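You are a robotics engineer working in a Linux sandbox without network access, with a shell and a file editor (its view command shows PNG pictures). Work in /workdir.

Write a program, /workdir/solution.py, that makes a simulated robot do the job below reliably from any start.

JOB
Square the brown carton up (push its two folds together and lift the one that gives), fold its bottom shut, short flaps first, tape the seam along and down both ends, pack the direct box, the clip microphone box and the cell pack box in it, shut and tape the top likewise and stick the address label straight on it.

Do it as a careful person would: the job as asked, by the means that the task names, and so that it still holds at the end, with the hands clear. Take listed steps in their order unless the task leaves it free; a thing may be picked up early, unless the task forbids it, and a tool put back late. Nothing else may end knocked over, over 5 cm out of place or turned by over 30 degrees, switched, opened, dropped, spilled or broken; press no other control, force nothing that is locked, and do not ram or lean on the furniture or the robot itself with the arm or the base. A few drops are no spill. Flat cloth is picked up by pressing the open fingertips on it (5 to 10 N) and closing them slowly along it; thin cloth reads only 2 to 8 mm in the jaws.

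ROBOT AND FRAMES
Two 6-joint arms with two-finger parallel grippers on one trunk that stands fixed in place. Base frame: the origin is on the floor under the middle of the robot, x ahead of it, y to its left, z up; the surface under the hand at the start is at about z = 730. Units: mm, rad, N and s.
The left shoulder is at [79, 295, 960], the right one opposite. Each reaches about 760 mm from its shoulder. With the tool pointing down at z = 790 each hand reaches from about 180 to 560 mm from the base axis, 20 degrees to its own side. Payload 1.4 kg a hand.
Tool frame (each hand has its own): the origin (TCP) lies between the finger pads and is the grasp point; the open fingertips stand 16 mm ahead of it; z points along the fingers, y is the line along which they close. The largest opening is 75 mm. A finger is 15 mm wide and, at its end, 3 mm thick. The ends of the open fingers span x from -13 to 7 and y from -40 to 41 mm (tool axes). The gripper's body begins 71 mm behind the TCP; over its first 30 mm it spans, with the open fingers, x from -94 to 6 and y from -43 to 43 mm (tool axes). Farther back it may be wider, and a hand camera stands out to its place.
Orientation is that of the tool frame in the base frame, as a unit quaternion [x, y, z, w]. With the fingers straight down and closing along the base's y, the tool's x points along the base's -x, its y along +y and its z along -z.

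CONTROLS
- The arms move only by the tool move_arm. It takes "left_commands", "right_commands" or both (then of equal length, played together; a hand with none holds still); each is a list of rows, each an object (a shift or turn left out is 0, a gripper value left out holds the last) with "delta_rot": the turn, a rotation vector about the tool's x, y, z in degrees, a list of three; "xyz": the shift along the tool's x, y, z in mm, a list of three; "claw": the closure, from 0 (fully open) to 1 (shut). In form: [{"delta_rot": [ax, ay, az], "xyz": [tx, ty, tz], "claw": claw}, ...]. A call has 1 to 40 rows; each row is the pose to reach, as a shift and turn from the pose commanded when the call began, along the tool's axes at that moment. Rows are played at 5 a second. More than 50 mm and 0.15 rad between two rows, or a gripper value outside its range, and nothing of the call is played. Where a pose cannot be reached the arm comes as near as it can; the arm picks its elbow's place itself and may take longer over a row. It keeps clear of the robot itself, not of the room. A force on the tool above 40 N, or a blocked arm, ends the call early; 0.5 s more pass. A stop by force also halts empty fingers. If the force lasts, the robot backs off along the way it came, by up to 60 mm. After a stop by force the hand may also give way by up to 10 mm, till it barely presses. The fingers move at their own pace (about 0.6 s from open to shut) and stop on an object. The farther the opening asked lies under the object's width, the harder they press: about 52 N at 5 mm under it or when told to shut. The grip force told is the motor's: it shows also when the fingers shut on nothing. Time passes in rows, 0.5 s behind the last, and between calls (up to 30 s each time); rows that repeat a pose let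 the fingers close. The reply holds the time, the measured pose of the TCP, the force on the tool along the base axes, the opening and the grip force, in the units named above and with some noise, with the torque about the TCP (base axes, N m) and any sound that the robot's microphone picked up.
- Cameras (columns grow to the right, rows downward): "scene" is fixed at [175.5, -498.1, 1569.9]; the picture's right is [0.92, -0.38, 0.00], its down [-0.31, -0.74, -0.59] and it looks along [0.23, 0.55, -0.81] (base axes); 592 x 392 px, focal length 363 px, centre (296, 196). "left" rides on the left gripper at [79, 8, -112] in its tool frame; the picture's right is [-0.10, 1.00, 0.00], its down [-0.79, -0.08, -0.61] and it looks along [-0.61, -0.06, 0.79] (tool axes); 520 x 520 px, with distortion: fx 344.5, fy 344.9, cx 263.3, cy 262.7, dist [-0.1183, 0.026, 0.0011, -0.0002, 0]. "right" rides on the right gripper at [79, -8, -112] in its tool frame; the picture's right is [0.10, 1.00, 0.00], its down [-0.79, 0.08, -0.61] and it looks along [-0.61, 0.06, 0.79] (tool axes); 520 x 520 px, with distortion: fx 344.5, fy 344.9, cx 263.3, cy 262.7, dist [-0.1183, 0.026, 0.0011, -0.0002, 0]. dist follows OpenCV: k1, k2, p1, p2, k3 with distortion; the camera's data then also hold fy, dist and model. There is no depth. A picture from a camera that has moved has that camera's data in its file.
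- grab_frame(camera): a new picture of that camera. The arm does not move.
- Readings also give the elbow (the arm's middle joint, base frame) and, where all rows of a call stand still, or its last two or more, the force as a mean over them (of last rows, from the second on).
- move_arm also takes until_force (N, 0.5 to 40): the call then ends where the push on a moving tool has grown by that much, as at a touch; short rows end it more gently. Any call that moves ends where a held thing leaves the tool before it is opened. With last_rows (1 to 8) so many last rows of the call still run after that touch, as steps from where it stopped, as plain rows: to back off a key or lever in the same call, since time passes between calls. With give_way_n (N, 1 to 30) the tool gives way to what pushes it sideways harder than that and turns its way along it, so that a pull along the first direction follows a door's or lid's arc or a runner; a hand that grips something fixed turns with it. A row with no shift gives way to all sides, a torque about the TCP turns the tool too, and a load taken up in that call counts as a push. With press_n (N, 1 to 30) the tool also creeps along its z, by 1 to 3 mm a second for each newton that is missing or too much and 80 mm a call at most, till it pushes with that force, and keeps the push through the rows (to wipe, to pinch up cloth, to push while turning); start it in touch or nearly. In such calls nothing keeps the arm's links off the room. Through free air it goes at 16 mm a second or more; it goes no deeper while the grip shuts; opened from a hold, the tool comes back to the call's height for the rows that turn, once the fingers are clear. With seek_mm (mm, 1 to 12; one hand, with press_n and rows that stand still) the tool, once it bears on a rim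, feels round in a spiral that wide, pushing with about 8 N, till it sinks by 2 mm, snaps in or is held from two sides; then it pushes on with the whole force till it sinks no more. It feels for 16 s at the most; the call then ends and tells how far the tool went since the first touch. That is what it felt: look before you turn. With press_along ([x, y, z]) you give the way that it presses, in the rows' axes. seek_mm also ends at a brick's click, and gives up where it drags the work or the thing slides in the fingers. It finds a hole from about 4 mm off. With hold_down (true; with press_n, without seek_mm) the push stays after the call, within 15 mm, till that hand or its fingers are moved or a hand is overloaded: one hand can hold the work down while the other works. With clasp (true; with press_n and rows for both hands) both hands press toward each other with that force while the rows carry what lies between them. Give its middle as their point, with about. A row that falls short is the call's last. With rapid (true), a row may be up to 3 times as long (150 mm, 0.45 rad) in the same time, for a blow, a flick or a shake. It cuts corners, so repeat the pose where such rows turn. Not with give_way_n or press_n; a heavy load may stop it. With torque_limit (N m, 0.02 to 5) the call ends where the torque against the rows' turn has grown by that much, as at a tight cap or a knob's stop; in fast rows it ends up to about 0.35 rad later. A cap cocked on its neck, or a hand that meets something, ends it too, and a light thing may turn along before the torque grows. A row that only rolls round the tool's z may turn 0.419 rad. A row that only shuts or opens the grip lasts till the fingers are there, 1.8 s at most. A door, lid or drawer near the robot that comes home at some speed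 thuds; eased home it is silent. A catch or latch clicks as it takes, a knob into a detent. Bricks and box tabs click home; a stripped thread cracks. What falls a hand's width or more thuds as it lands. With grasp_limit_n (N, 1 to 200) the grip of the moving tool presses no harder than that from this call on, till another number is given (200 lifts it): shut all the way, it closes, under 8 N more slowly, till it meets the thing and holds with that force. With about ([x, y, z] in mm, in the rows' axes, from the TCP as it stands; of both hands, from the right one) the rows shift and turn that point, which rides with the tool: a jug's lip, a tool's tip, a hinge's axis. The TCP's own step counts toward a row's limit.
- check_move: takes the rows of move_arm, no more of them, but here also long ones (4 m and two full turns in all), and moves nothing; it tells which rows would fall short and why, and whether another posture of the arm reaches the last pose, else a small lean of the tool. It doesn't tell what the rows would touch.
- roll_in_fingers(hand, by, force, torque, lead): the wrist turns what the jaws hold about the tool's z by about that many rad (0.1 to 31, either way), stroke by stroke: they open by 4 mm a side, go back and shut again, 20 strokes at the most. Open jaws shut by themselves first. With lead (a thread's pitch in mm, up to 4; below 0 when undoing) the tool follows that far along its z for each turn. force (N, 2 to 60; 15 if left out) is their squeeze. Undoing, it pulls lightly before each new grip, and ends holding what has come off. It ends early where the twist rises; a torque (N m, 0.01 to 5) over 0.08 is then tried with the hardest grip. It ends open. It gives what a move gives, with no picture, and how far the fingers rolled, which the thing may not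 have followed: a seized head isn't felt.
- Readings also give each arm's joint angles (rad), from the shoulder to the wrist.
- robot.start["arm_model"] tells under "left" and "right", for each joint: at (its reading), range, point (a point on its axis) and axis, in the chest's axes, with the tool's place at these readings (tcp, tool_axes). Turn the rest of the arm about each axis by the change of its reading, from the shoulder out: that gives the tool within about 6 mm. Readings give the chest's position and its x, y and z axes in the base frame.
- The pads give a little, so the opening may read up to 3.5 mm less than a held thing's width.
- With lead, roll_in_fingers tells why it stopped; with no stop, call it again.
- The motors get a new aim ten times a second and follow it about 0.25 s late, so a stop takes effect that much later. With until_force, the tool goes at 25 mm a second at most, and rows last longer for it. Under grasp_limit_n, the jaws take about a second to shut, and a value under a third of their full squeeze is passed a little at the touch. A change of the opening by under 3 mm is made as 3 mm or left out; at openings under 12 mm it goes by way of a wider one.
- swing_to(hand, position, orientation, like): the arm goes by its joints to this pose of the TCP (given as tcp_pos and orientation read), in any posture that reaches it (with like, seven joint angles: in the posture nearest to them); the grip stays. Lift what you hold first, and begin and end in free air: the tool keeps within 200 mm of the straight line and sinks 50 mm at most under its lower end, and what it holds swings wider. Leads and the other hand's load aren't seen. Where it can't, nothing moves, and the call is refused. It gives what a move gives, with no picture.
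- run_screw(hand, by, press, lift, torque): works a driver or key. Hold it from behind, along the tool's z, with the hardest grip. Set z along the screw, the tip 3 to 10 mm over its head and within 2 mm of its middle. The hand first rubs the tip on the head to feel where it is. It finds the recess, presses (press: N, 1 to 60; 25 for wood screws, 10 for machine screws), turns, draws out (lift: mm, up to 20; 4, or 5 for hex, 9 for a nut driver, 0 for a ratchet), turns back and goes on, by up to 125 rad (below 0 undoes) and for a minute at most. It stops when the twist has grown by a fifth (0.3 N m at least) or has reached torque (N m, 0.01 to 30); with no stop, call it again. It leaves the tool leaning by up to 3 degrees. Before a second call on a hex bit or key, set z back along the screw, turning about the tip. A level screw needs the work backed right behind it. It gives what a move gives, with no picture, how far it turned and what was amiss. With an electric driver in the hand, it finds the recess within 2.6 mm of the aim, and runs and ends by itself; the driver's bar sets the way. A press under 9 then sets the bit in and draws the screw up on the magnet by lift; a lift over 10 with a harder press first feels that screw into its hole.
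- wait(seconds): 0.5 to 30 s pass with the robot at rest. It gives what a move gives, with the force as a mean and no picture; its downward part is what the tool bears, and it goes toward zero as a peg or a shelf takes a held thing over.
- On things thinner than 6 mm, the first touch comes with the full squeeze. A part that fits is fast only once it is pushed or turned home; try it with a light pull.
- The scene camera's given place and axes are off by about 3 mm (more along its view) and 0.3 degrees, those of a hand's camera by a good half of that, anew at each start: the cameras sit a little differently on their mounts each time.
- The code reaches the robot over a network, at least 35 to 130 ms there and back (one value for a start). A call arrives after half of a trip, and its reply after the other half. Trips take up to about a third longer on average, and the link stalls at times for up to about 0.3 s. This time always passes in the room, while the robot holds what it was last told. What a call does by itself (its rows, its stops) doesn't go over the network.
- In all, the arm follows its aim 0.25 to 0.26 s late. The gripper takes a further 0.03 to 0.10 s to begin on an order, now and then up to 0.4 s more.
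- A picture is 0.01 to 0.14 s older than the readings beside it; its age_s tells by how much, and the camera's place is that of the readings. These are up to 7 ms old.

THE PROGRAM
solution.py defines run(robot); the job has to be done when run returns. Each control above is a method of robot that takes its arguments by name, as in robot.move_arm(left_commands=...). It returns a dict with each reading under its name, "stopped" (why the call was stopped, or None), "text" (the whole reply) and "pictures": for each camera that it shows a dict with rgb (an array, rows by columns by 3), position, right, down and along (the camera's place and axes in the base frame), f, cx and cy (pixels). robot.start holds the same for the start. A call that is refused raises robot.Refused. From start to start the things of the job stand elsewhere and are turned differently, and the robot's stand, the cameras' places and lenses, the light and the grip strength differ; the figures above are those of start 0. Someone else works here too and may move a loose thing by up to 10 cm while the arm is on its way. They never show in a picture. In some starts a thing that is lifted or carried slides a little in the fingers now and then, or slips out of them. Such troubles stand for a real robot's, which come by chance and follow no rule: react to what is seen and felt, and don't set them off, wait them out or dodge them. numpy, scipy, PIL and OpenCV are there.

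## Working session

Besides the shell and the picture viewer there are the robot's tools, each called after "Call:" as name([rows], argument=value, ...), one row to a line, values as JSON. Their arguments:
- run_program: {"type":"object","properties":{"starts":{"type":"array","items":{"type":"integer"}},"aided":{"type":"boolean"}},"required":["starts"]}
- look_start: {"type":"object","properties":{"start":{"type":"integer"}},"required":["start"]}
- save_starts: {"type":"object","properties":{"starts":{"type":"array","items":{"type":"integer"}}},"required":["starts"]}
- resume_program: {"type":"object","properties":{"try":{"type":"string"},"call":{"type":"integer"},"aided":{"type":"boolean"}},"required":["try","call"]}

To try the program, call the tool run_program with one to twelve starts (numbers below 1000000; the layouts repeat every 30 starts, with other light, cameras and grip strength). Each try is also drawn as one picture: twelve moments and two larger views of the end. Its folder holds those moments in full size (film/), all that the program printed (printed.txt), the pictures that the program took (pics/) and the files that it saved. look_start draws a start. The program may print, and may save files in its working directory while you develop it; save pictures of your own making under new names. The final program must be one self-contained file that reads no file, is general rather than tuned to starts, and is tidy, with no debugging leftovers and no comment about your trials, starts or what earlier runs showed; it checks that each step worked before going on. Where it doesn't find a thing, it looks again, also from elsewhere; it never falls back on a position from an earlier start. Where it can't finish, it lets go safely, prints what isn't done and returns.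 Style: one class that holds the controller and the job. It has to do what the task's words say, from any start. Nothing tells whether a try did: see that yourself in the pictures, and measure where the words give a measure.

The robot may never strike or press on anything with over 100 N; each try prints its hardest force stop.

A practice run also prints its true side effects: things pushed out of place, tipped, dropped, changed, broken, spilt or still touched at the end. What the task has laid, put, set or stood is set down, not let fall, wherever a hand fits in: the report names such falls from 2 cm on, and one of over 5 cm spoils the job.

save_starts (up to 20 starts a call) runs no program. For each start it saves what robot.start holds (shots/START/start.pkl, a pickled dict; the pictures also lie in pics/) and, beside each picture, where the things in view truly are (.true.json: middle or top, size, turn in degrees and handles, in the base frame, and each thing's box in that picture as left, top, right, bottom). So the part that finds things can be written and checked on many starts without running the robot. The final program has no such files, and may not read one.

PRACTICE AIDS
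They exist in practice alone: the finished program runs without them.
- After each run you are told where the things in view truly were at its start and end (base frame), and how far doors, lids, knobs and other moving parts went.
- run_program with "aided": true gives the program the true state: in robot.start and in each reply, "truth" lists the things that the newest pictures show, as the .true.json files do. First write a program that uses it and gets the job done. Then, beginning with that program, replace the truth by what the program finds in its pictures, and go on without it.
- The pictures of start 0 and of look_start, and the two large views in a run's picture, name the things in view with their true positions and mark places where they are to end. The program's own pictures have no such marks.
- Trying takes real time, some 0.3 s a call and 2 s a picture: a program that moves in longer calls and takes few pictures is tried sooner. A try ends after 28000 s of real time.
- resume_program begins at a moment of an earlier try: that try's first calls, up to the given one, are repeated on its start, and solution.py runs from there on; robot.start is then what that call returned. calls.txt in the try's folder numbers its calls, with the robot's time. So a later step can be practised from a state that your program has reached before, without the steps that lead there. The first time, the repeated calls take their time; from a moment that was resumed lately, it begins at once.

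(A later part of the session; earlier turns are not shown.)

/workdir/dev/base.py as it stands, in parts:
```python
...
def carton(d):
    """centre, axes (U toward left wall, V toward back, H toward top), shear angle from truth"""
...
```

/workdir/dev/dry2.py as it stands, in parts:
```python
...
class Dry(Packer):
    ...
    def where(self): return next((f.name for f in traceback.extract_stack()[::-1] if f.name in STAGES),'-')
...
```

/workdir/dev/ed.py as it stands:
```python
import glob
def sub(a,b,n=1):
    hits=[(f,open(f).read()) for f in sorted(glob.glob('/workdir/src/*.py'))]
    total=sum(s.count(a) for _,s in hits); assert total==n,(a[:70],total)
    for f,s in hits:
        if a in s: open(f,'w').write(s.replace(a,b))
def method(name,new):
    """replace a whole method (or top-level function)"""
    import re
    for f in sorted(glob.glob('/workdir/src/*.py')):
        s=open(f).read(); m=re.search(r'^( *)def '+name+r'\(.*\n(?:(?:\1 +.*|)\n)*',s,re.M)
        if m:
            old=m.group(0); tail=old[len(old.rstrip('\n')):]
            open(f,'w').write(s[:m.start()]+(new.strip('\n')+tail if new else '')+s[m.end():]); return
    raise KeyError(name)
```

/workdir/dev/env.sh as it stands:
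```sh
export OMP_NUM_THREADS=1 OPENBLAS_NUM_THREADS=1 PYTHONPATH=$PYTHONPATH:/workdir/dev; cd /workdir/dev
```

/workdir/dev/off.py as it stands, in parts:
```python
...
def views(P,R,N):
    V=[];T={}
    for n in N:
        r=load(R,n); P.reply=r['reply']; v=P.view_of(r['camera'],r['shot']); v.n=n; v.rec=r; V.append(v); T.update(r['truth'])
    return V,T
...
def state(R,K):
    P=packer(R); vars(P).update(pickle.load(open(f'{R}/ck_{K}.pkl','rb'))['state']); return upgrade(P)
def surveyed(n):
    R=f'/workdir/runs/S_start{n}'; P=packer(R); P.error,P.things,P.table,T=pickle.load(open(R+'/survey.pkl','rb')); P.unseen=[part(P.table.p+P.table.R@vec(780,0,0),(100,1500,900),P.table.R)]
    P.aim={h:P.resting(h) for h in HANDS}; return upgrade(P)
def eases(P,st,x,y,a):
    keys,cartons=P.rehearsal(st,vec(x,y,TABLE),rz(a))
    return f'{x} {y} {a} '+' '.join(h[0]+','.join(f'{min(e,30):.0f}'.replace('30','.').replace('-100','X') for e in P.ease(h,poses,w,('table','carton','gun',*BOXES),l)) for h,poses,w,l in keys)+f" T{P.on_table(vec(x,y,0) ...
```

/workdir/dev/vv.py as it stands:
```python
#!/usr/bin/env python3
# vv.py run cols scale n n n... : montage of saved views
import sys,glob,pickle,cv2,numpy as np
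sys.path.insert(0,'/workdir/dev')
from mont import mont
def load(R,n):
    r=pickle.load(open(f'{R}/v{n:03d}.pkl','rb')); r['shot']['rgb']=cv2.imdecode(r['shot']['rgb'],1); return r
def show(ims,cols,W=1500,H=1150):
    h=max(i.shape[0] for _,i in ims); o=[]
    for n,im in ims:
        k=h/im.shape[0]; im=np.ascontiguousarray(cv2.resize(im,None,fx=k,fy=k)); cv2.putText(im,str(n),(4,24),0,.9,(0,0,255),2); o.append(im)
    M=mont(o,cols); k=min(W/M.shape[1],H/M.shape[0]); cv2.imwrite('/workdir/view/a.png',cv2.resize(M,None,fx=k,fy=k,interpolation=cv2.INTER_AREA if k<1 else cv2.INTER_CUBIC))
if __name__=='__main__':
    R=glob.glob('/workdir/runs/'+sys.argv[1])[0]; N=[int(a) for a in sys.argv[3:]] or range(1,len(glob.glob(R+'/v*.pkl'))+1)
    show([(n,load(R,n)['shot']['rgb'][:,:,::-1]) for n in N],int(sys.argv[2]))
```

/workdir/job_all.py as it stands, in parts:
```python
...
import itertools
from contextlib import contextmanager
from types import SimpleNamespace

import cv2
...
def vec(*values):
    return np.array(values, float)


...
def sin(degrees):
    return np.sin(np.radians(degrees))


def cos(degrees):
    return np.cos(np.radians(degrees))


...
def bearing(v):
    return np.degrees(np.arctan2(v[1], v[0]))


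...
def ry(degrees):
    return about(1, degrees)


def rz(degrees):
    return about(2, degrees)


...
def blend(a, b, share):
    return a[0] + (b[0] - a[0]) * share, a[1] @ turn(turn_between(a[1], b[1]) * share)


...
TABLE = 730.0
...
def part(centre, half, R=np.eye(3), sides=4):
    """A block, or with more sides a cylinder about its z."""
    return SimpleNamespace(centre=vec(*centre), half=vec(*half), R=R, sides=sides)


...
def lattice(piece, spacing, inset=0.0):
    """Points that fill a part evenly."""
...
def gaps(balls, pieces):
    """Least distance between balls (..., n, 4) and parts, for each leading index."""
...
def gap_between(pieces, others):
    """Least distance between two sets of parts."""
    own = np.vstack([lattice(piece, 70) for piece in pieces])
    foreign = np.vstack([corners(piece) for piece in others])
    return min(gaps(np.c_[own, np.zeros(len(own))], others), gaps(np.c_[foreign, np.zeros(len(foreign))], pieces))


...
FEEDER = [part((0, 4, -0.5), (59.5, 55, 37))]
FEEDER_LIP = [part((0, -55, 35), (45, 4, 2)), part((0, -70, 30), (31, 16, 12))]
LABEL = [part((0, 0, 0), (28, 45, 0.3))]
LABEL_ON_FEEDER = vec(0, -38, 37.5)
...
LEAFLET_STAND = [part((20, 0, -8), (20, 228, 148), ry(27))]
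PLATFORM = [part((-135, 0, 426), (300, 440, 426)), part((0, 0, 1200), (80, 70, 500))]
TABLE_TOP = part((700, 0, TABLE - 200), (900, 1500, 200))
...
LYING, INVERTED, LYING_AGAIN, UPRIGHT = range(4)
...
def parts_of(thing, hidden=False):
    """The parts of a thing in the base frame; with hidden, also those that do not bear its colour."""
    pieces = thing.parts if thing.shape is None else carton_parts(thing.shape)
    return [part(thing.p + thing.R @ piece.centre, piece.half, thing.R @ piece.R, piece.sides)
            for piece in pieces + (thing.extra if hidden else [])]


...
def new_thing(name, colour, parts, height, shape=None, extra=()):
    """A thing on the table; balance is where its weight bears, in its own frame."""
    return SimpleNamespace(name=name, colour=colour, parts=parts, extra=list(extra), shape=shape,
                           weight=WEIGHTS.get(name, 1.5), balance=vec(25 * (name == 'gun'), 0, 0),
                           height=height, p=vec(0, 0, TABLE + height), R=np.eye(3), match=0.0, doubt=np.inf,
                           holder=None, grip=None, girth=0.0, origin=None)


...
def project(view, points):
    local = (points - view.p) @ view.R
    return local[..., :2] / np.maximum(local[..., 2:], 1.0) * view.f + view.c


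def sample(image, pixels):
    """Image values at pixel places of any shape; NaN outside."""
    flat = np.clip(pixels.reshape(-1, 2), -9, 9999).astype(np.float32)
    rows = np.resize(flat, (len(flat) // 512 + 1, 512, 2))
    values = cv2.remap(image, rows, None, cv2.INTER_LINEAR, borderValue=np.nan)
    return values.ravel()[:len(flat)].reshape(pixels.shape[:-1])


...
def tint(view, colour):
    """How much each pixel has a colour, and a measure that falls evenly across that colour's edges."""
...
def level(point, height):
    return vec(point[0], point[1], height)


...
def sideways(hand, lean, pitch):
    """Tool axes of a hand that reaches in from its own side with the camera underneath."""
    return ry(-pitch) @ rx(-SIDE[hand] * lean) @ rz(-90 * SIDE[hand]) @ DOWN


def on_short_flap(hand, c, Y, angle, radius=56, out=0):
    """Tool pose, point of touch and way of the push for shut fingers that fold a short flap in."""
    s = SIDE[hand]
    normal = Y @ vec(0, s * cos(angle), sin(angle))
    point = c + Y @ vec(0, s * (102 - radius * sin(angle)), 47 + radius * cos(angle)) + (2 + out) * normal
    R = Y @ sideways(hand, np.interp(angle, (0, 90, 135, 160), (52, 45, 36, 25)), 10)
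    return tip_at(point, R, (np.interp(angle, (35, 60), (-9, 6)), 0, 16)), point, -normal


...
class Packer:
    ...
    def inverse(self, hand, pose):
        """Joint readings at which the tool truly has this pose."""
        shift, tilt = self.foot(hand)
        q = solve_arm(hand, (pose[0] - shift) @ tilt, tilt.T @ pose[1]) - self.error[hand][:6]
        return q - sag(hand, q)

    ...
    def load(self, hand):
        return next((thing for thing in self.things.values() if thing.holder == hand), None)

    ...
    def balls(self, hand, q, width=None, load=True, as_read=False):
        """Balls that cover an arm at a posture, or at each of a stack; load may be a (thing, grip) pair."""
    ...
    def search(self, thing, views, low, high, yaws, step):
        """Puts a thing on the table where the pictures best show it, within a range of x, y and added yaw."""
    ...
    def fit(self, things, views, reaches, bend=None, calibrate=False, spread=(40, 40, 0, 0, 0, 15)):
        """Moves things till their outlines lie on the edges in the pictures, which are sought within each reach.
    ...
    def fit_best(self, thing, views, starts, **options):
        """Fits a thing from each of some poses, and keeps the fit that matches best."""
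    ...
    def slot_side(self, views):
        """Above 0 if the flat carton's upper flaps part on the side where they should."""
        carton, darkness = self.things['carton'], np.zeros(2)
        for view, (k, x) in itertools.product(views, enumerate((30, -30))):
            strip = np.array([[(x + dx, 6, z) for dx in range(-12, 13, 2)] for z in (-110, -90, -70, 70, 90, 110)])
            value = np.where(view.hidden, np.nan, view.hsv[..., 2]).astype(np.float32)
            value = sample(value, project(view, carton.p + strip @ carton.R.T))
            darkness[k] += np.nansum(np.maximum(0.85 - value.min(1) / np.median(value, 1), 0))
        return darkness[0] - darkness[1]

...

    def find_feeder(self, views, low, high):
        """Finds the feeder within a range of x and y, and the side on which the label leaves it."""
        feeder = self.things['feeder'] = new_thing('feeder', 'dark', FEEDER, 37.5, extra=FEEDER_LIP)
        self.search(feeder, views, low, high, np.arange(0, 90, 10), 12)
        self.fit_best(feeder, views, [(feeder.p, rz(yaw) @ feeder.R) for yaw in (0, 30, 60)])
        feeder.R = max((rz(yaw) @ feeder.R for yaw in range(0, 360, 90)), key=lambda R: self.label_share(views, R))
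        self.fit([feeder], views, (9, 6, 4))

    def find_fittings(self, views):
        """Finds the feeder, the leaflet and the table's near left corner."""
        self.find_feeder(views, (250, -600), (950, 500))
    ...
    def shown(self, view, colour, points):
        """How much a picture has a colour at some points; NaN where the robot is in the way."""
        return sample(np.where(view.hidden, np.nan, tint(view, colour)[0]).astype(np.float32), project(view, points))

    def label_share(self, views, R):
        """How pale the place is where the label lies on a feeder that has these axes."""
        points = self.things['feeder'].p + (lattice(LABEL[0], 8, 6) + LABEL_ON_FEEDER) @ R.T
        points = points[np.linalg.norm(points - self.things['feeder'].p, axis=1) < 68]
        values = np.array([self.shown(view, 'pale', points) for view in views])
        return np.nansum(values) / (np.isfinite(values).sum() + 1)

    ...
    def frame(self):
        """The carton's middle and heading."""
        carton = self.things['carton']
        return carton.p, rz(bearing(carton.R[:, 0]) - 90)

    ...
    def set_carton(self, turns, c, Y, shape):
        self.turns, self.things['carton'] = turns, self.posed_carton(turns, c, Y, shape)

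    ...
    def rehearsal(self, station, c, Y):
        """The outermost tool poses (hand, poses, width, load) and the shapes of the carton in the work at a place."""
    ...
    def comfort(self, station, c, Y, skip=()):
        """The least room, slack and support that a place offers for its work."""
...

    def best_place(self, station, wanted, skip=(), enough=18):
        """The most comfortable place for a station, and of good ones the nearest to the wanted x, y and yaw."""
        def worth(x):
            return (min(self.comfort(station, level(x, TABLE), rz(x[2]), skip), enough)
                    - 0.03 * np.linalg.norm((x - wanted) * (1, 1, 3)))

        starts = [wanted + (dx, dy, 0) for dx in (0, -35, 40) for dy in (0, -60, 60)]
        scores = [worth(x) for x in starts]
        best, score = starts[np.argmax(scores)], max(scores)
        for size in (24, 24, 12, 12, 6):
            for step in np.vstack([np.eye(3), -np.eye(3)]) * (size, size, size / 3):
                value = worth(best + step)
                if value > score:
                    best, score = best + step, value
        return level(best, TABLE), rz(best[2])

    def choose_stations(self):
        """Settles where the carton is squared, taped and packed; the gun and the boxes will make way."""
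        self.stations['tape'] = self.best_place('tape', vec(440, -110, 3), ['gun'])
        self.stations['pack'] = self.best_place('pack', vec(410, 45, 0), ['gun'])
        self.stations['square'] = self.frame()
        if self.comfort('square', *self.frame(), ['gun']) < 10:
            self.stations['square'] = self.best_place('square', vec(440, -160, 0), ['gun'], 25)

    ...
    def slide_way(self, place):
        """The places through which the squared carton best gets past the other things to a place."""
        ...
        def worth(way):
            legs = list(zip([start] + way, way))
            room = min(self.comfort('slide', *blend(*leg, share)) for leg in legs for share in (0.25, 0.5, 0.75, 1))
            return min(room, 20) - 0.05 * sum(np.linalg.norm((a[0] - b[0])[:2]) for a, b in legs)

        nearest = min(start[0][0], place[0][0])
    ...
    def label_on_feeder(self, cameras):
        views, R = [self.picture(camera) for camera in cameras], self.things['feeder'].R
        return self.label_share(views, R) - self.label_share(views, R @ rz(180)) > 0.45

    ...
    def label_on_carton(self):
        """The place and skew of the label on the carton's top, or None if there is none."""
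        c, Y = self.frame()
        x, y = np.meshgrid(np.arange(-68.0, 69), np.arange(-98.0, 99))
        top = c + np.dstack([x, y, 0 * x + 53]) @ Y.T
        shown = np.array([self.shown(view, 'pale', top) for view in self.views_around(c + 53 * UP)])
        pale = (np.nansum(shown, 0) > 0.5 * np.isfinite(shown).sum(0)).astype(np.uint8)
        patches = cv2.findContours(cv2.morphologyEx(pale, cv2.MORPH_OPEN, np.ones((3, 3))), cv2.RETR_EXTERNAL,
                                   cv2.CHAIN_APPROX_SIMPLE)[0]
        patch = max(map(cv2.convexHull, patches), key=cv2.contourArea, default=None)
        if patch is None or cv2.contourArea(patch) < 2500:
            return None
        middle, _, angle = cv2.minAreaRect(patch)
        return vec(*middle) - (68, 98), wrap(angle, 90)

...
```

View /workdir/view/a.png

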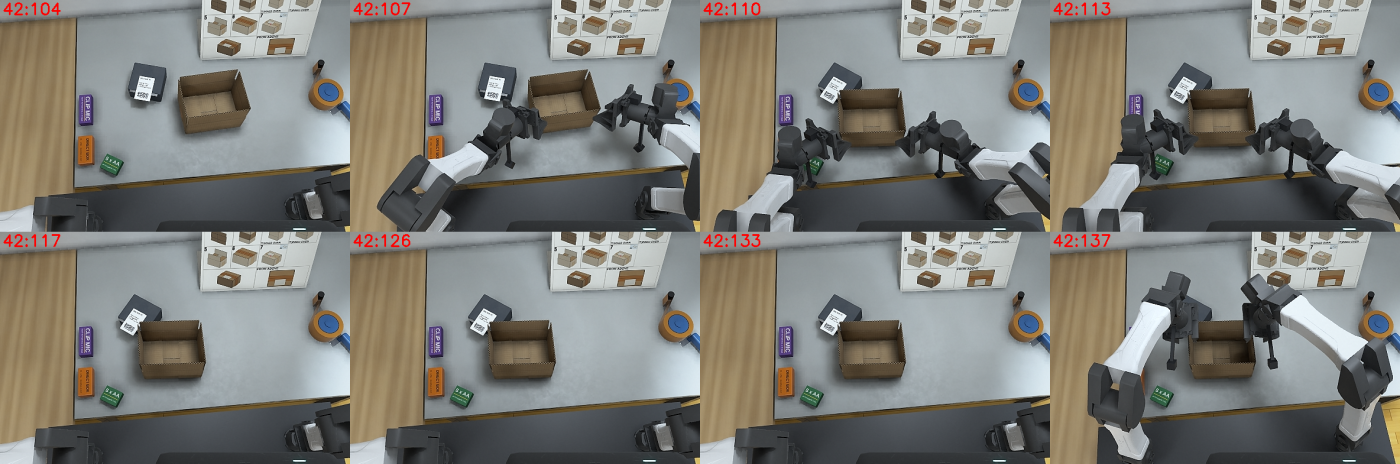

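```bash
. /workdir/dev/env.sh; cat > /tmp/a.py <<'EOF'
from off import *
R='/workdir/runs/089_start42'
P=state(R,5); F=P.things['feeder']; print(F.p,bearing(F.R[:,0]))
pl=P.stations['pack']; way=P.slide_way(pl); print([(c.round(),round(bearing(Y[:,0]))) for c,Y in way])
for a,b in zip([P.frame()]+way,way):
    for s in np.linspace(0,1,9):
        c,Y=blend(a,b,s); keys,cs=P.rehearsal('slide',c,Y); print(c.round(),round(P.comfort('slide',c,Y)),round(gap_between(parts_of(cs[0]),parts_of(F,True))),eases(P,'slide',c[0],c[1],bearing(Y[:,0])).split(' ',3)[3])
for x in (375,385,395,405):
  for y in (45,15,-15,-45):
    print(eases(P,'pack',x,y,0),[round(gap_between(parts_of(c),parts_of(F,True))) for c in P.rehearsal('pack',vec(x,y,TABLE),rz(0))[1]])
EOF
python3 /tmp/a.py
```

```text
[546.9 115.7 767.5] -106.25117581149051
[(array([375.,  45., 730.]), 0)]
[ 428. -100.  785.] 28 57 l. r28 T235
[421. -82. 778.] 23 42 l. r23 T228
[414. -64. 771.] 20 26 l. r20 T222
[408. -46. 764.] 11 11 l. r17 T215
[401. -27. 757.] 9 9 l27 r15 T209
[395.  -9. 751.] 9 9 l22 r15 T202
[388.   9. 744.] 1 1 l16 r15 T195
[382.  27. 737.] 1 1 l11 r13 T189
[375.  45. 730.] 6 7 l6 r6 T182
375 45 0 l.,.,.,28,. r.,.,.,.,. l4,28 r4,. l.,. l.,. l28,. T182 [7, 7]
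375 15 0 l.,.,.,.,. r.,.,.,.,. l4,. r4,27 l.,. l.,. l.,. T182 [7, 7]
375 -15 0 l.,.,.,.,. r.,.,.,.,. l4,. r3,23 l.,29 l.,. l.,. T182 [24, 24]
375 -45 0 l.,.,.,.,. r.,.,.,24,. l4,. r-0,22 l.,19 l25,9 l.,. T182 [36, 36]
385 45 0 l.,.,.,28,. r.,.,.,.,. l13,. r14,. l.,. l.,. l20,. T192 [-1, -1]
385 15 0 l.,.,.,.,. r.,.,.,.,. l14,. r12,29 l.,. l.,. l.,. T192 [-1, -1]
385 -15 0 l.,.,.,.,. r.,.,.,.,. l14,. r7,26 l.,27 l.,25 l.,. T192 [19, 19]
385 -45 0 l.,.,.,.,. r.,.,.,25,. l14,. r4,24 l26,14 l19,3 l.,. T192 [27, 27]
395 45 0 l.,.,.,29,. r.,.,.,.,. l17,. r22,. l.,. l.,. l13,. T202 [2, 2]
395 15 0 l.,.,.,.,. r.,.,.,.,. l19,. r15,. l.,. l.,. l.,. T202 [2, 2]
395 -15 0 l.,.,.,.,. r.,.,.,.,. l24,. r11,29 l.,24 l.,19 l.,. T202 [9, 9]
395 -45 0 l.,.,.,.,. r.,.,.,26,. l24,. r8,27 l19,8 l13,-3 l.,. T202 [20, 20]
405 45 0 l.,.,.,29,. r.,.,.,.,. l21,. r25,. l.,. l.,. l9,. T212 [-1, -1]
405 15 0 l.,.,.,.,. r.,.,.,.,. l23,. r19,. l.,. l.,. l22,. T212 [-1, -1]
405 -15 0 l.,.,.,.,. r.,.,.,.,. l28,. r14,. l.,21 l28,12 l.,. T212 [2, 2]
405 -45 0 l.,.,.,.,. r.,.,.,26,. l.,. r12,. l13,1 l6,-15 l.,. T212 [15, 15]
```

Call:
resume_program(try="089_start42", call=489, aided=true)

```text
start 42: the program ran to its end; ended at 981 s after 722 calls; force stops 0; side effects: none; picture: runs/091_start42/film.png
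truly, at the start (base frame, mm): direct box middle [403.0, 186.0, 748.0], turned 135.0 degrees; brown carton inside top [286.0, -177.0, 803.0], turned -83.0 degrees; clip microphone box middle [284.0, 18.0, 746.0], turned 63.0 degrees; cell pack box middle [593.0, -21.0, 745.0], turned 50.0 degrees; address label middle [514.0, 127.0, 805.0], turned -106.0 degrees; brown carton back wall middle [348.0, -311.0, 741.0], turned to 178.0 degrees (shut 90.0, open 0.0); brown carton back bottom flap middle [262.0, -321.0, 741.0], turned to 0.0 degrees (shut 90.0, open 0.0); brown carton left wall middle [327.0, -142.0, 738.0], turned to 2.0 degrees (shut 90.0, open 0.0); brown carton front bottom flap middle [245.0, -182.0, 732.0], turned to 0.0 degrees (shut 90.0, open 0.0); brown carton left bottom flap middle [245.0, -152.0, 738.0], turned to 0.0 degrees (shut 90.0, open 0.0); brown carton back top flap middle [434.0, -300.0, 741.0], turned to 0.0 degrees (shut 90.0, open 0.0); brown carton front top flap middle [416.0, -161.0, 732.0], turned to 0.0 degrees (shut 90.0, open 0.0); brown carton left top flap middle [409.0, -132.0, 738.0], turned to 0.0 degrees (shut 90.0, open 0.0); blue tape gun middle [403.0, -539.0, 759.0], turned -4.0 degrees
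truly, at the end (base frame, mm): brown carton middle [455.0, 42.0, 782.0], turned -93.0 degrees; direct box middle [340.0, 39.0, 755.0], turned 89.0 degrees; brown carton inside top [383.0, 46.0, 738.0], turned -93.0 degrees; clip microphone box middle [400.0, 3.0, 753.0], turned 88.0 degrees; cell pack box middle [405.0, 100.0, 752.0], turned 87.0 degrees; address label middle [511.0, 167.0, 805.0], turned -126.0 degrees
truly, parts that move: brown carton back wall turns from 90 (shut) to 0 (open) degrees: 178 at the start, 92.7 to 178 on the way, 92.7 at the end; brown carton back bottom flap turns from 90 (shut) to 0 (open) degrees: 0 at the start, 0 to 90.2 on the way, 90.1 at the end; brown carton left wall turns from 90 (shut) to 0 (open) degrees: 2 at the start, 2 to 87.3 on the way, 87.3 at the end; brown carton front bottom flap turns from 90 (shut) to 0 (open) degrees: 0 at the start, 0 to 90.2 on the way, 90.1 at the end; brown carton left bottom flap turns from 90 (shut) to 0 (open) degrees: 0 at the start, 0 to 89.8 on the way, 89.8 at the end; brown carton back top flap turns from 90 (shut) to 0 (open) degrees: 0 at the start, 0 to 1.2 on the way, 0.5 at the end; brown carton front top flap turns from 90 (shut) to 0 (open) degrees: 0 at the start, -0.6 to 0 on the way, -0.6 at the end; brown carton left top flap turns from 90 (shut) to 0 (open) degrees: 0 at the start, -35.8 to 146.7 on the way, 82.8 at the end
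```

```bash
. /workdir/dev/env.sh; cut -c1-420 ../runs/091_start42/log.txt | head -30; cat > /tmp/a.py <<'EOF'
from off import *
import collections,re
O=pickle.load(open('/workdir/runs/091_start42/probe.pkl','rb'))
C=collections.Counter(re.sub(r'[-0-9.]+','#',t)[:230] for _,_,t in O)
for k,v in C.most_common(12): print(v,k)
EOF
python3 /tmp/a.py
```

```text
[876] fold_short_flaps
[885]  see carton s163,l164,r165 ok m0.72 d0.5 (380 42 783) y-2 s89 e(-3 0 1)(0 0 1) a87 b90/90/?/? t-36/-37/-1/1
[893] left tip (379 114 783) want (383 110 785) F (-2 -2 4) dq (0 0 0 2 3 0) q [0.42, 0.41, 2.15, 0.3, 1.19, -1.18] slack 87
[893] right tip (374 -31 784) want (377 -26 785) F (-2 2 6) dq (0 1 0 3 3 0) q [0.67, 0.44, 2.11, 0.13, 1.31, -0.87] slack 94
[893] 168 (array([383. ,  42.5, 782.3]), array([[ 0.1, -1. ,  0. ],
       [ 1. ,  0.1,  0. ],
       [ 0. ,  0. ,  1. ]]), 'a87 b90/90/90/90 t147/146/-1/0') .112, 0.077, 1.251, -0.873]
right_elbow: [162.2, -219.1, 1199.9]
left joints allow a turn about the tool's z of: [0.873, -3.491]
right joints allow a turn about the tool's z of: [2.967, -1.047]
chest position: [-0.1, -0.0, 960.1]
chest axes: [[1.0, 0.0, 0.0001], [0.0, 1.0, 0.0], [-0.0001, 0.0, 1.0]]
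[895]  lag -4.1
633 every row is in reach
28 right hand would fall short: row # (row #: the arm would meet the robot's body; short by # mm and # rad; no clear posture reaches the last pose from here; it does with the tool turned by [#, #, #] rad about the base axes)
24 left hand would fall short: row # (row #: the arm would meet the robot's body; short by # mm and # rad; no clear posture reaches the last pose from here; it does with the tool turned by [#, #, #] rad about the base axes)
6 left hand would fall short: row # (row #: the arm would meet the robot's body; short by # mm and # rad; no clear posture reaches the last pose from here)
5 right hand would fall short: row # (row #: the arm would meet the robot's body; short by # mm and # rad; another posture of the arm reaches the last pose)
3 left hand would fall short: row # (row #: the arm would meet the robot's body; short by # mm and # rad; another posture of the arm reaches the last pose)
1 right hand would fall short: row # (row #: the arm would meet the robot's body; short by # mm and # rad; no clear posture reaches the last pose from here)
```

```bash
. /workdir/dev/env.sh; cat > /tmp/a.py <<'EOF'
from off import *
import collections,re
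P=state('/workdir/runs/089_start42',6); c,Y=P.frame(); C=P.things['carton']; pcs=parts_of(C)
near=[p for p in pcs if p.centre[2]>c[2]+60 and abs((p.centre-c)@Y[:,0])>50]; near.sort(key=lambda p:p.centre[0])
for pitch,dx in((10,0),(10,8),(10,14),(5,0),(5,6),(5,10),(0,0)):
    o=''
    for a in (0,45,90,105,120,135,145):
        pose,pt,_=on_short_flap('left',c,Y,a); R=Y@ry(10-pitch)@Y.T@pose[1]; p=pt+(Y@ry(10-pitch)@Y.T)@(pose[0]-pt)+dx*Y[:,0]
        B=P.balls('left',P.inverse('left',(p,R)),0,None); g=[np.array([gaps(b[None],[f]) for b in B]) for f in near]
        o+=f' {a}:{g[0].min():.0f}@{g[0].argmin()}/{g[1].min():.0f}'
    print(pitch,dx,o)
O=pickle.load(open('/workdir/runs/091_start42/probe.pkl','rb'))
bad=np.array(['body' in t for _,_,t in O]); B=np.array([P.balls(h,q,75,None,as_read=True) for h,q,_ in O]); print(bad.sum())
for i in np.flatnonzero(bad)[::2]:
    b=B[i][4:]; g=np.array([gaps(x[None],PLATFORM[:1]) for x in b]); k=g.argmin(); g2=np.array([gaps(x[None],PLATFORM[1:]) for x in b]); k2=g2.argmin()
    print(O[i][0][0],re.search(r'short by ([0-9.]+)',O[i][2]).group(1),f'{g[k]:.0f}@{k+4}',b[k].round(),f'{g2[k2]:.0f}@{k2+4}',b[k2].round())
EOF
python3 /tmp/a.py
```

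```text
10 0  0:50@32/65 45:30@33/53 90:5@15/42 105:1@15/40 120:-2@13/40 135:-3@13/40 145:-5@11/41
10 8  0:56@32/57 45:38@33/45 90:12@15/34 105:9@15/32 120:6@13/32 135:5@11/32 145:3@11/33
10 14  0:61@32/51 45:43@33/40 90:18@15/29 105:15@15/26 120:12@13/26 135:10@11/26 145:9@11/27
5 0  0:53@29/63 45:35@33/48 90:13@15/34 105:9@15/32 120:8@13/31 135:6@13/31 145:6@11/32
5 6  0:59@29/57 45:40@33/43 90:18@15/28 105:15@15/26 120:14@13/25 135:12@13/25 145:12@11/26
5 10  0:62@32/54 45:44@33/39 90:22@15/25 105:19@15/22 120:18@13/21 135:16@13/21 145:16@11/22
0 0  0:56@29/60 45:39@33/44 90:21@15/26 105:17@15/23 120:17@15/23 135:16@13/23 145:16@13/23
67
l 17.0 -16@19 [189. -97. 861.  42.] 6@4 [ 131.   83. 1122.   46.]
l 42.0 -33@22 [115. 426. 841.  22.] 237@4 [ 137.  347. 1215.   46.]
l 45.0 -35@22 [152. -15. 834.  22.] 50@22 [152. -15. 834.  22.]
l 18.0 6@23 [140. 408. 861.   3.] 236@4 [  78.  352. 1222.   46.]
l 26.0 -13@9 [183. -12. 871.  40.] 23@4 [ 148.   76. 1105.   46.]
l 16.0 -19@22 [165. 205. 855.  22.] 138@22 [165. 205. 855.  22.]
l 17.0 -22@23 [146.  28. 825.   3.] 34@22 [136.  54. 976.  22.]
l 35.0 -6@22 [181. 107. 801.  22.] 86@22 [181. 107. 801.  22.]
l 30.0 -20@22 [156. -67. 854.  22.] 18@4 [ 133.  106. 1146.   46.]
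l 51.0 -24@24 [ 144. -100.  831.    3.] 46@22 [148.  35. 914.  22.]
l 59.0 -20@22 [167.   2. 807.  22.] 45@7 [ 156.  111. 1085.   42.]
l 28.0 4@9 [208. 106. 865.  40.] 83@4 [ 201.  115. 1117.   46.]
l 23.0 -23@22 [164. 246. 844.  22.] 145@5 [ 165.  239. 1173.   44.]
l 9.0 -8@22 [175. 211. 863.  22.] 79@33 [167. 106. 925.  15.]
l 19.0 -4@22 [183.  73. 835.  22.] 63@10 [169. 122. 990.  40.]
l 44.0 -35@23 [ 133. -136.  765.    3.] 40@4 [ 158.  106. 1136.   46.]
l 11.0 -1@10 [ 204. -119.  854.   40.] 18@4 [ 144.   57. 1075.   46.]
r 17.0 -5@22 [181.  18. 858.  22.] 42@7 [ 157. -102. 1110.   42.]
r 116.0 -30@22 [157.  53. 767.  22.] 40@6 [ 158. -101. 1075.   44.]
r 42.0 -18@22 [  85. -426.  856.   22.] 142@4 [  41. -258. 1216.   46.]
r 34.0 -24@22 [  86. -438.  840.   22.] 171@4 [  56. -287. 1222.   46.]
r 44.0 -29@22 [ 158. -197.  820.   22.] 75@6 [ 170. -148. 1101.   44.]
r 18.0 -20@19 [187.  36. 856.  42.] 17@4 [ 135. -102. 1142.   46.]
r 35.0 -6@22 [ 181. -228.  814.   22.] 138@19 [ 202. -202.  945.   42.]
r 9.0 -4@22 [ 181. -124.  860.   22.] 71@7 [ 176. -129. 1103.   42.]
r 12.0 -28@40 [143. -90. 816.   6.] 44@46 [136. -88. 860.  15.]
r 111.0 9@22 [ 158. -471.  727.   22.] 359@46 [ 228. -413.  810.   15.]
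r 95.0 -37@22 [150. -46. 770.  22.] 24@4 [ 150.  -48. 1050.   46.]
r 14.0 -2@22 [ 185. -355.  847.   22.] 229@4 [  97. -345. 1221.   46.]
r 54.0 -11@22 [  81. -451.  826.   22.] 276@4 [  95. -392. 1212.   46.]
r 5.0 -26@48 [155.  69. 838.  15.] 13@5 [ 132.  -93. 1144.   44.]
r 104.0 -29@22 [158. -46. 760.  22.] 47@6 [ 151. -127. 1092.   44.]
r 76.0 -7@46 [ 173. -440.  838.   15.] 347@36 [ 195. -400.  789.    3.]
r 55.0 -31@22 [156.  41. 828.  22.] 35@4 [ 140. -124. 1159.   46.]
```

```bash
. /workdir/dev/env.sh; cat > /tmp/a.py <<'EOF'
from off import *
import collections,re
P=state('/workdir/runs/089_start42',6)
O=pickle.load(open('/workdir/runs/091_start42/probe.pkl','rb'))
bad=np.array(['body' in t for _,_,t in O]); B=np.array([P.balls(h,q,75,None,as_read=True) for h,q,_ in O])[:,4:]
g=gaps(B,PLATFORM); print(np.sort(g[bad]).round()[-25:]); print(np.sort(g[~bad]).round()[:40])
for lo in range(-10,40,5): m=(g>=lo)&(g<lo+5); print(lo,m.sum(),bad[m].sum())
for i in np.flatnonzero(bad&(g>0)):
    b=B[i]; gg=np.array([gaps(x[None],PLATFORM) for x in b]); k=gg.argmin(); print(O[i][0][0],re.search(r'short by ([0-9.]+)',O[i][2]).group(1),f'{gg[k]:.0f}@{k+4}',b[k].round(),O[i][1].round(1))
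EOF
python3 /tmp/a.py
```

```text
[-11. -10.  -9.  -8.  -8.  -7.  -6.  -6.  -5.  -5.  -5.  -5.  -4.  -4.  -3.  -3.  -2.  -2.  -1.  -1.   3.   4.   5.   6.   9.]
[-78. -77. -62. -57. -37. -35. -34. -33. -33. -29. -28. -25. -22. -21. -20. -20. -19. -18. -17. -17. -16. -16. -15. -15. -15. -15. -15. -14. -14. -13. -13. -13. -12. -12. -12. -11. -11. -10.  -9.
  -9.]
-10 24 8
-5 30 11
0 28 2
5 24 3
10 35 0
15 34 0
20 39 0
25 40 0
30 32 0
35 35 0
l 18.0 6@23 [140. 408. 861.   3.] [-1.2  0.1  2.3  1.2  1.1 -1.8]
l 28.0 4@9 [208. 106. 865.  40.] [ 0.9  0.9  2.4 -1.4  1.  -1.3]
l 106.0 3@33 [178. 453. 808.  15.] [-1.4  0.2  2.9 -0.6  0.8 -1. ]
r 111.0 9@22 [ 158. -471.  727.   22.] [-1.1  0.8  2.2  0.6  0.4 -1.5]
r 11.0 5@9 [210. -28. 851.  40.] [ 1.1  1.   2.1 -0.8  2.8  1.7]
```

```bash
. /workdir/dev/env.sh; cat > /tmp/a.py <<'EOF'
from off import *
import re
def contrast(P,v,R):
    F=P.things['feeder']; pts=lattice(LABEL[0],6,8)+LABEL_ON_FEEDER; pts=pts[(pts[:,1]>-55)&(pts[:,1]<-12)]
    val=np.where(v.hidden,np.nan,v.hsv[...,2]).astype(np.float32)
    a,b=[sample(val,project(v,F.p+pts@A.T)) for A in (R,R@rz(180))]
    return f'{np.isfinite(a).mean():.1f}/{np.isfinite(b).mean():.1f} {np.nanmedian(a):.2f}/{np.nanmedian(b):.2f}'
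import warnings; warnings.simplefilter('ignore')
for R in sorted(glob.glob('/workdir/runs/08[3-9]_*')):
    fs=sorted(glob.glob(R+'/v*.pkl'))[-45:]; o=''
    if not glob.glob(R+'/ck_7.pkl'): continue
    P=None
    for f in fs:
        r=pickle.load(open(f,'rb'))
        if 'label_on_feeder' in r['where']:
            P=P or state(R,7); P.things=r['things']; P.error=r['error']; n=int(f[-7:-4]); v=views(P,R,[n])[0][0]
            o+=f" | {'pick' if 'pick_label' in r['where'] else 'lay'} {v.camera[0]} {contrast(P,v,P.things['feeder'].R)}"
    print(R[-11:],o)
EOF
python3 /tmp/a.py
```

```text
083_start43  | pick s 1.0/1.0 1.38/0.48 | pick l 1.0/1.0 1.54/0.85 | lay s 1.0/1.0 0.48/0.47
083_start49  | pick s 1.0/1.0 1.29/0.46 | pick l 1.0/1.0 1.37/0.57 | lay s 1.0/1.0 0.44/0.45
083_start62  | pick s 1.0/1.0 1.39/0.49 | pick l 1.0/1.0 1.60/0.61 | lay s 0.1/1.0 0.49/0.47
085_start47  | pick s 1.0/1.0 1.40/0.49 | pick l 0.8/1.0 1.53/0.54 | pick s 1.0/1.0 1.38/0.49 | pick l 0.8/1.0 1.56/0.55 | lay s 0.0/1.0 nan/0.48
085_start61  | pick s 1.0/1.0 1.32/0.43 | pick l 1.0/1.0 1.62/0.56 | lay s 1.0/1.0 0.47/0.45
086_start30  | pick s 1.0/1.0 1.31/0.46 | pick l 0.8/1.0 1.49/0.50 | lay s 0.0/0.5 nan/0.49
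086_start42  | pick s 1.0/1.0 0.51/0.87 | pick l 1.0/1.0 0.54/0.94 | pick s 1.0/1.0 0.51/0.87 | pick l 1.0/1.0 0.54/0.99 | pick s 1.0/1.0 0.51/0.87 | pick l 1.0/1.0 0.55/0.92 | pick s 1.0/1.0 0.51/0.87 | pick l 1.0/1.0 0.55/0.95 | pick s 1.0/1.0 0.51/0.87 | pick l 1.0/1.0 0.54/0.95
086_start52  | pick s 1.0/1.0 1.34/0.48 | pick l 1.0/1.0 1.40/0.80 | lay s 1.0/1.0 0.48/0.48
086_start53  | pick s 1.0/1.0 1.37/0.51 | pick l 1.0/1.0 1.54/0.65 | pick s 1.0/1.0 1.38/0.52 | pick l 1.0/1.0 1.60/0.65 | pick s 1.0/1.0 1.37/0.51 | pick l 1.0/1.0 1.62/0.64 | pick s 1.0/1.0 1.38/0.51 | pick l 1.0/1.0 1.63/0.64 | pick s 1.0/1.0 1.37/0.51 | pick l 1.0/1.0 1.62/0.64 | pick s 1.0/1.0 1.38/0.51 | pick l 1.0/1.0 1.63/0.64
086_start54  | pick s 1.0/1.0 1.36/0.44 | pick l 1.0/1.0 1.74/0.63 | lay s 1.0/1.0 0.46/0.45
086_start56  | pick s 1.0/1.0 1.39/0.51 | pick l 1.0/1.0 1.50/0.54 | lay s 1.0/1.0 0.53/0.51
089_start51  | pick s 1.0/1.0 1.46/0.53 | pick l 1.0/1.0 1.71/0.57 | lay s 1.0/1.0 1.49/0.54 | pick s 1.0/1.0 1.48/0.53 | pick l 1.0/1.0 1.71/0.57 | lay s 1.0/1.0 0.55/0.53
089_start53  | pick s 1.0/1.0 1.36/0.52 | pick l 1.0/1.0 1.61/0.63 | pick s 1.0/1.0 1.36/0.52 | pick l 1.0/1.0 1.61/0.63
089_start63  | pick s 1.0/1.0 1.37/0.48 | pick l 1.0/1.0 1.29/0.56 | lay s 1.0/1.0 0.48/0.46
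089_start64  | pick s 1.0/1.0 1.43/0.49 | pick l 1.0/1.0 1.67/0.62 | lay s 1.0/1.0 0.51/0.49
089_start65  | pick s 1.0/1.0 1.39/0.45 | pick l 1.0/1.0 1.69/0.56 | lay s 0.0/1.0 nan/0.44
```

```bash
. /workdir/dev/env.sh; cat > /tmp/e.py <<'EOF'
from ed import *
method('label_share','''    def label_brightness(self, views, R):
        """How bright the place is where the label lies on a feeder that has these axes; 0 if it is hidden."""
        points = self.things['feeder'].p + lattice(part(LABEL_ON_FEEDER + (0, 5, 0), (20, 21, 0)), 6) @ R.T
        values = np.concatenate([self.shown(view, view.hsv[..., 2], points) for view in views])
        return np.nanmedian(values) if np.isfinite(values).sum() > 15 else 0
''')
method('shown','''    def shown(self, view, image, points):
        """The values that an image made from a picture has at some points; NaN where the robot is in the way."""
        return sample(np.where(view.hidden, np.nan, image).astype(np.float32), project(view, points))
''')
sub("self.shown(view, 'pale', top) for view in","self.shown(view, tint(view, 'pale')[0], top) for view in")
sub("""            value = np.where(view.hidden, np.nan, view.hsv[..., 2]).astype(np.float32)
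            value = sample(value, project(view, carton.p + strip @ carton.R.T))
""","""            value = self.shown(view, view.hsv[..., 2], carton.p + strip @ carton.R.T)
""")
sub("return self.label_share(views, R) - self.label_share(views, R @ rz(180)) > 0.45","return self.label_brightness(views, R) > 1.45 * max(self.label_brightness(views, R @ rz(180)), 0.5)")
method('find_feeder','''    def find_feeder(self, views, low, high):
        """Finds the feeder where it was or within a range of x and y, and the side on which the label leaves it."""
        feeder = self.things.setdefault('feeder', new_thing('feeder', 'dark', FEEDER, 37.5, extra=FEEDER_LIP))
        former = feeder.p, feeder.R
        self.search(feeder, views, low, high, np.arange(0, 90, 10), 12)
        self.fit_best(feeder, views, [former] + [(feeder.p, rz(yaw) @ feeder.R) for yaw in (0, 30, 60)])
        sides = [rz(yaw) @ feeder.R for yaw in range(0, 360, 90)]
        feeder.R = max(sides, key=lambda R: self.label_brightness(views, R))
        self.fit([feeder], views, (9, 6, 4))
''')
sub("PLATFORM = [part((-135, 0, 426), (300, 440, 426))","PLATFORM = [part((-125, 0, 430), (300, 450, 430))")
sub("own = np.vstack([lattice(piece, 70) for piece in pieces])","own = np.vstack([lattice(piece, 30) for piece in pieces])")
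sub("""    point = c + Y @ vec(0, s * (102 - radius * sin(angle)), 47 + radius * cos(angle)) + (2 + out) * normal
    R = Y @ sideways(hand, np.interp(angle, (0, 90, 135, 160), (52, 45, 36, 25)), 10)""","""    point = c + Y @ vec(8, s * (102 - radius * sin(angle)), 47 + radius * cos(angle)) + (2 + out) * normal
    R = Y @ sideways(hand, np.interp(angle, (0, 90, 135, 160), (52, 45, 36, 25)), 6)""")
method('best_place','''    def best_place(self, station, wanted, skip=(), enough=18):
        """The most comfortable place for a station, and of good ones the nearest to the wanted x, y and yaw."""
        @cache
        def worth(x):
            comfort = self.comfort(station, level(x, TABLE), rz(x[2]), skip)
            return min(comfort, enough) - 0.03 * np.linalg.norm((x - wanted) * (1, 1, 3))

        def climb(x):
            for size in (18, 18, 9, 9):
                steps = [(*step, 0) for step in itertools.product((0, -1, 1), repeat=2)] + [(0, 0, 1 / 3), (0, 0, -1 / 3)]
                x = max((tuple(x + size * vec(*step)) for step in steps), key=worth)
            return x

        starts = sorted((tuple(wanted + (dx, dy, 0)) for dx in (0, -36, 36) for dy in (0, -54, 54)), key=worth)
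        best = max(map(climb, starts[-1 if worth(starts[-1]) > 10 else -3:]), key=worth)
        return level(best, TABLE), rz(best[2])
''')
sub("from contextlib import contextmanager\n","from contextlib import contextmanager\nfrom functools import cache\n")
sub("""            room = min(self.comfort('slide', *blend(*leg, share)) for leg in legs for share in (0.25, 0.5, 0.75, 1))
            return min(room, 20) - 0.05 * sum(np.linalg.norm((a[0] - b[0])[:2]) for a, b in legs)
""","""            room = vec(*[[self.comfort('slide', *blend(*leg, share)) for share in (0.125, 0.375, 0.625, 0.875)]
                         for leg in legs])
            lengths = vec(*[np.linalg.norm((a[0] - b[0])[:2]) for a, b in legs])
            return -lengths @ (1 + (np.maximum(20 - room, 0) / 6) ** 2).mean(1)
""")
EOF
python3 /tmp/e.py; cat o1.py; cat link.py; cat > /tmp/a.py <<'EOF'
from off import *
for n in (42,53,30,52):
    P=surveyed(n); t=time.process_time(); P.choose_stations(); print(n,round(time.process_time()-t),[(k,v[0][:2].round().tolist(),round(bearing(v[1][:,0])),round(P.comfort(k,*v,['gun']))) for k,v in P.stations.items()])
    P.set_carton(UPRIGHT,*P.stations['tape'],np.r_[90,[90]*4,np.zeros(4)]); way=P.slide_way(P.stations['pack']); print([(c.round(),round(bearing(Y[:,0]))) for c,Y in way],[round(P.comfort('slide',*blend(a,b,s))) for a,b in zip([P.frame()]+way,way) for s in (0,.25,.5,.75,1)])
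EOF
python3 /tmp/a.py
```

```text
from off import *
def one(R):
    P=packer(R); t=time.process_time(); V,T=views(P,R,range(1,22) if len(glob.glob(R+'/v*.pkl'))>21 else range(1,len(glob.glob(R+'/v*.pkl'))+1)); P.recognise(V)
    o=f"{R.split('_')[-1][5:]:>3} {time.process_time()-t:.0f}s"
    c=carton_truth(T); k=P.things['carton']; o+=f" C{(k.p-c[0])[:2]}{wrap(bearing(k.R[:,0])-bearing(c[1][:,0])):.1f}/{k.match:.2f}"
    for n,tn in NAMES.items():
        k=P.things.get(n)
        if not k: o+=f' {n[:2]} MISSING'; continue
        if tn not in T: o+=f' {n[:2]} ?'; continue
        o+=f" {n[:2]}{(k.p-T[tn]['centre'])[:2].round()}{wrap(bearing(k.R[:,0])-T[tn]['yaw']-90*(n=='leaflet'),180 if n in BOXES else 360):.0f}/{k.match:.1f}"
    o+=f" T{P.table.p[:2].round()}{bearing(P.table.R[:,0]):.0f}/{P.table.match:.1f}"
    if len(sys.argv)>2 and sys.argv[2]!='-': show([(n,draw(P,V[int(n)-1])) for n in sys.argv[2:]],3)
    if len(sys.argv)>2:
        for h in HANDS: e=P.error[h]; o+=f"\n   {h[0]} dq{np.degrees(e[:6])} b{np.degrees(e[6:9])}{e[9:12]} c{np.degrees(e[12:15])}{e[15:]}"
    pickle.dump((P.error,P.things,P.table,T),open(R+'/survey.pkl','wb'))
    return ' '.join(o.replace('. ',' ').replace('.]',']').replace('[ ','[').split(' ')).replace('  ',' ').replace('0.','.')
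if __name__=='__main__':
    from multiprocessing import Pool
    RR=sorted(glob.glob('/workdir/runs/'+sys.argv[1]),key=lambda r:int(r.split('start')[-1]))
    for o in (map(one,RR) if len(RR)==1 else Pool(2).imap(one,RR)): print(o,flush=True)
# links the newest whole run of each start as runs/S_start<layout>, with survey.pkl from its first checkpoint
import glob,os,pickle
for R in sorted(glob.glob('/workdir/runs/[0-9]*_start*')):
    if int(R.split('/')[-1][:3])>=77 and os.path.exists(R+'/start.pkl') and os.path.exists(R+'/ck_1.pkl'):
        n=int(R.split('start')[-1])
        for old in glob.glob('/workdir/runs/S_start*'):
            if int(old.split('start')[-1])%30==n%30: os.remove(old)
        s=pickle.load(open(R+'/ck_1.pkl','rb'))['state']; pickle.dump((s['error'],s['things'],s['table'],{}),open(R+'/survey.pkl','wb'))
        os.symlink(R,f'/workdir/runs/S_start{n}')
42 4 [('tape', [413.0, -128.0], -3, 3), ('pack', [392.0, -9.0], 0, 11), ('square', [395.0, -223.0], -9, 12)]
[(array([392.,  -9., 730.]), 0)] [13, 10, 9, 10, 13]
53 4 [('tape', [431.0, -137.0], 0, 0), ('pack', [392.0, 36.0], 0, 11), ('square', [377.0, -142.0], 6, 5)]
[(array([392., -50., 756.]), 0), (array([392.,  36., 730.]), 0), (array([392.,  36., 730.]), 0)] [31, 24, 17, 14, 10, 10, 12, 13, 13, 13, 13, 13, 13, 13, 13]
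30 2 [('tape', [422.0, -146.0], -3, 3), ('pack', [419.0, 45.0], 0, 18), ('square', [440.0, -160.0], -6, 27)]
[(array([419.,  45., 730.]), 0)] [28, 25, 26, 26, 19]
52 3 [('tape', [440.0, -110.0], 3, -7), ('pack', [455.0, 45.0], 0, 3), ('square', [476.0, -160.0], 0, 20)]
[(array([455.,  45., 730.]), 0)] [-5, -2, 2, 6, 10]
```

```bash
. /workdir/dev/env.sh; python3 link.py; cat > /tmp/a.py <<'EOF'
from off import *
for R in sorted(glob.glob('/workdir/runs/S_*'),key=lambda r:int(r.split('start')[-1])%30):
    n=int(R.split('start')[-1]); P=surveyed(n); P.choose_stations(); c,Y=P.stations['tape']
    print(n,eases(P,'tape',round(c[0]),round(c[1]),round(bearing(Y[:,0]))).replace(',',' '),'| p',P.stations['pack'][0][:2].round(),round(P.comfort('pack',*P.stations['pack'],['gun'])))
EOF
python3 /tmp/a.py
```

```text
30 422 -146 -3 l. . . 4 . r10 . . . . l. . 15 r. . . . 22 20 19 l. . . 25 . r10 . . . . l. . r28 . l. . . r17 20 . . 22 5 19 l. . r21 11 r3 14 r3 T179 | p [419.  45.] 18
61 422 -137 -3 l. . . 10 . r18 . . . . l. . 22 r. . . . 19 17 16 l. . . . . r18 . . . . l. . r24 . l. . . r16 19 . . 19 8 16 l. . r18 19 r8 16 r10 T180 | p [428.  45.] 21
62 422 -119 -3 l. . . 4 . r28 . . . . l. . 23 r. . . 22 12 10 7 l. . . 25 . r28 . . . . l. . r19 . l. . . r14 18 . 22 11 5 9 l. 24 r12 28 r12 20 r14 T172 | p [410.  45.] 19
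63 422 -146 -3 l. . . 4 . r12 . . . . l. . 16 r. . . . 20 18 17 l. . . 25 . r16 . . . . l. . r. . l. . . r19 22 . . 20 5 17 l. 29 r23 9 r3 16 r1 T82 | p [419.  45.] 18
64 413 -137 -6 l. . . 19 . r27 . . . . l. . . r28 . . 24 14 12 9 l. . . . . r27 . . . . l. . r14 . l. . . r10 15 . 24 14 8 12 l. . r8 28 r10 18 r16 T163 | p [437.  45.] 19
65 440 -128 3 l. . . 7 . r10 . . . . l. . 12 r. . . . 25 22 21 l. . . 28 . r14 . . . . l. . r. . l. . . r21 23 . . 24 6 21 l. . r. 6 r2 12 r3 T193 | p [410.  45.] 20
36 422 -128 -3 l. . . 7 . r24 . . . . l. . 22 r. . . 29 18 16 14 l. . . 27 . r24 . . . . l. . r23 . l. . . r16 19 . 29 18 5 15 l. 28 r16 24 r9 18 r13 T187 | p [410.  45.] 18
38 422 -128 -3 l. . . 4 . r20 . . . . l. . 21 r. . . 27 16 14 13 l. . . 25 . r20 . . . . l. . r21 . l. . . r15 19 . 27 16 6 13 l. 25 r15 25 r10 18 r13 T129 | p [410.  45.] 18
39 422 -119 -3 l. . . 9 . r20 . . . . l. . 29 r. . . . 20 18 12 l. . . . . r19 . . . . l. . r19 . l. . . r13 18 . . 20 6 18 l. 28 r13 28 r10 18 r15 T124 | p [410.  45.] 18
40 413 -137 -3 l. . . 5 . r12 . . . . l. . 19 r. . . 27 16 14 13 l. . . 26 . r12 . . . . l. . r21 . l. . . r11 15 . 27 16 5 13 l. 28 r15 20 r5 12 r15 T164 | p [410.  45.] 20
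42 404 -137 -3 l. . . 6 . r10 . . . . l. . 19 r24 27 . 23 13 11 10 l. . . 26 . r10 . . . . l. . r11 . l. . . r4 7 . 23 13 3 10 l. 29 r6 . r5 9 r28 T211 | p [392.  -9.] 10
43 431 -128 -3 l. . . 14 . r25 . . . . l. . 29 r. . . 24 14 11 11 l. . . . . r25 . . . . l. . r22 . l. . . r15 19 . 24 13 11 11 l. . r16 28 r10 18 r15 T87 | p [428.  27.] 19
44 440 -119 0 l. . . 14 . r11 . . . . l. . 25 r. . . . 23 21 20 l. . . . . r11 . . . . l. . r27 . l. . . r18 21 . . 23 12 20 l. . r21 23 r7 16 r8 T242 | p [419.   9.] 19
46 431 -119 0 l. . . 19 . r16 . . . . l. . 28 r. . . . 20 18 17 l. . . . . r16 . . . . l. . r24 . l. . . r15 18 . . 20 7 17 l. . r18 27 r6 14 r13 T192 | p [419.  36.] 18
47 422 -128 -3 l. . . 16 . r24 . . . . l. . . r. . . 23 12 10 10 l. . . . . r24 . . . . l. . r16 . l. . . r11 15 . 23 12 10 10 l. . r11 . r10 15 r22 T171 | p [419.  36.] 18
49 422 -128 -3 l. . . 11 . r17 . . . . l. . 25 r. . . 25 15 12 12 l. . . . . r17 . . . . l. . r20 . l. . . r14 18 . 25 14 7 12 l. . r14 27 r9 17 r17 T78 | p [419.  36.] 18
51 422 -119 -3 l. . . 7 . r20 . . . . l. . 24 r. . . 24 14 12 8 l. . . 28 . r20 . . . . l. . r20 . l. . . r14 19 . 24 14 5 11 l. 28 r13 26 r11 20 r13 T69 | p [428.  45.] 20
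52 440 -110 3 l. . . -6 . r14 . . . . l. 27 7 r. . . . 21 19 18 l. . . 15 . r14 . . . . l. . r. . l. . . r25 27 . . 21 1 18 l. 19 r. 9 r8 19 r-7 T50 | p [455.  45.] 3
53 422 -119 -3 l. . . 4 . r24 . . . . l. . 24 r. . . 28 17 15 11 l. . . 24 . r24 . . . . l. . r18 . l. . . r13 17 . 28 17 5 15 l. 23 r12 28 r10 18 r15 T229 | p [392.  36.] 11
54 422 -128 -3 l. . . 1 . r23 . . . . l. . 19 r. . . 27 16 13 10 l. . . 21 . r23 . . . . l. . r25 . l. . . r17 21 . 26 15 2 13 l. 22 r17 21 r10 20 r8 T131 | p [410.  36.] 18
56 440 -128 3 l. . . 5 . r10 . . . . l. 29 9 r. . . . 24 22 21 l. . . 25 . r10 . . . . l. . r. . l. . . r21 23 . . 24 7 21 l. . r. 8 r3 11 r3 T195 | p [410.  45.] 20
```

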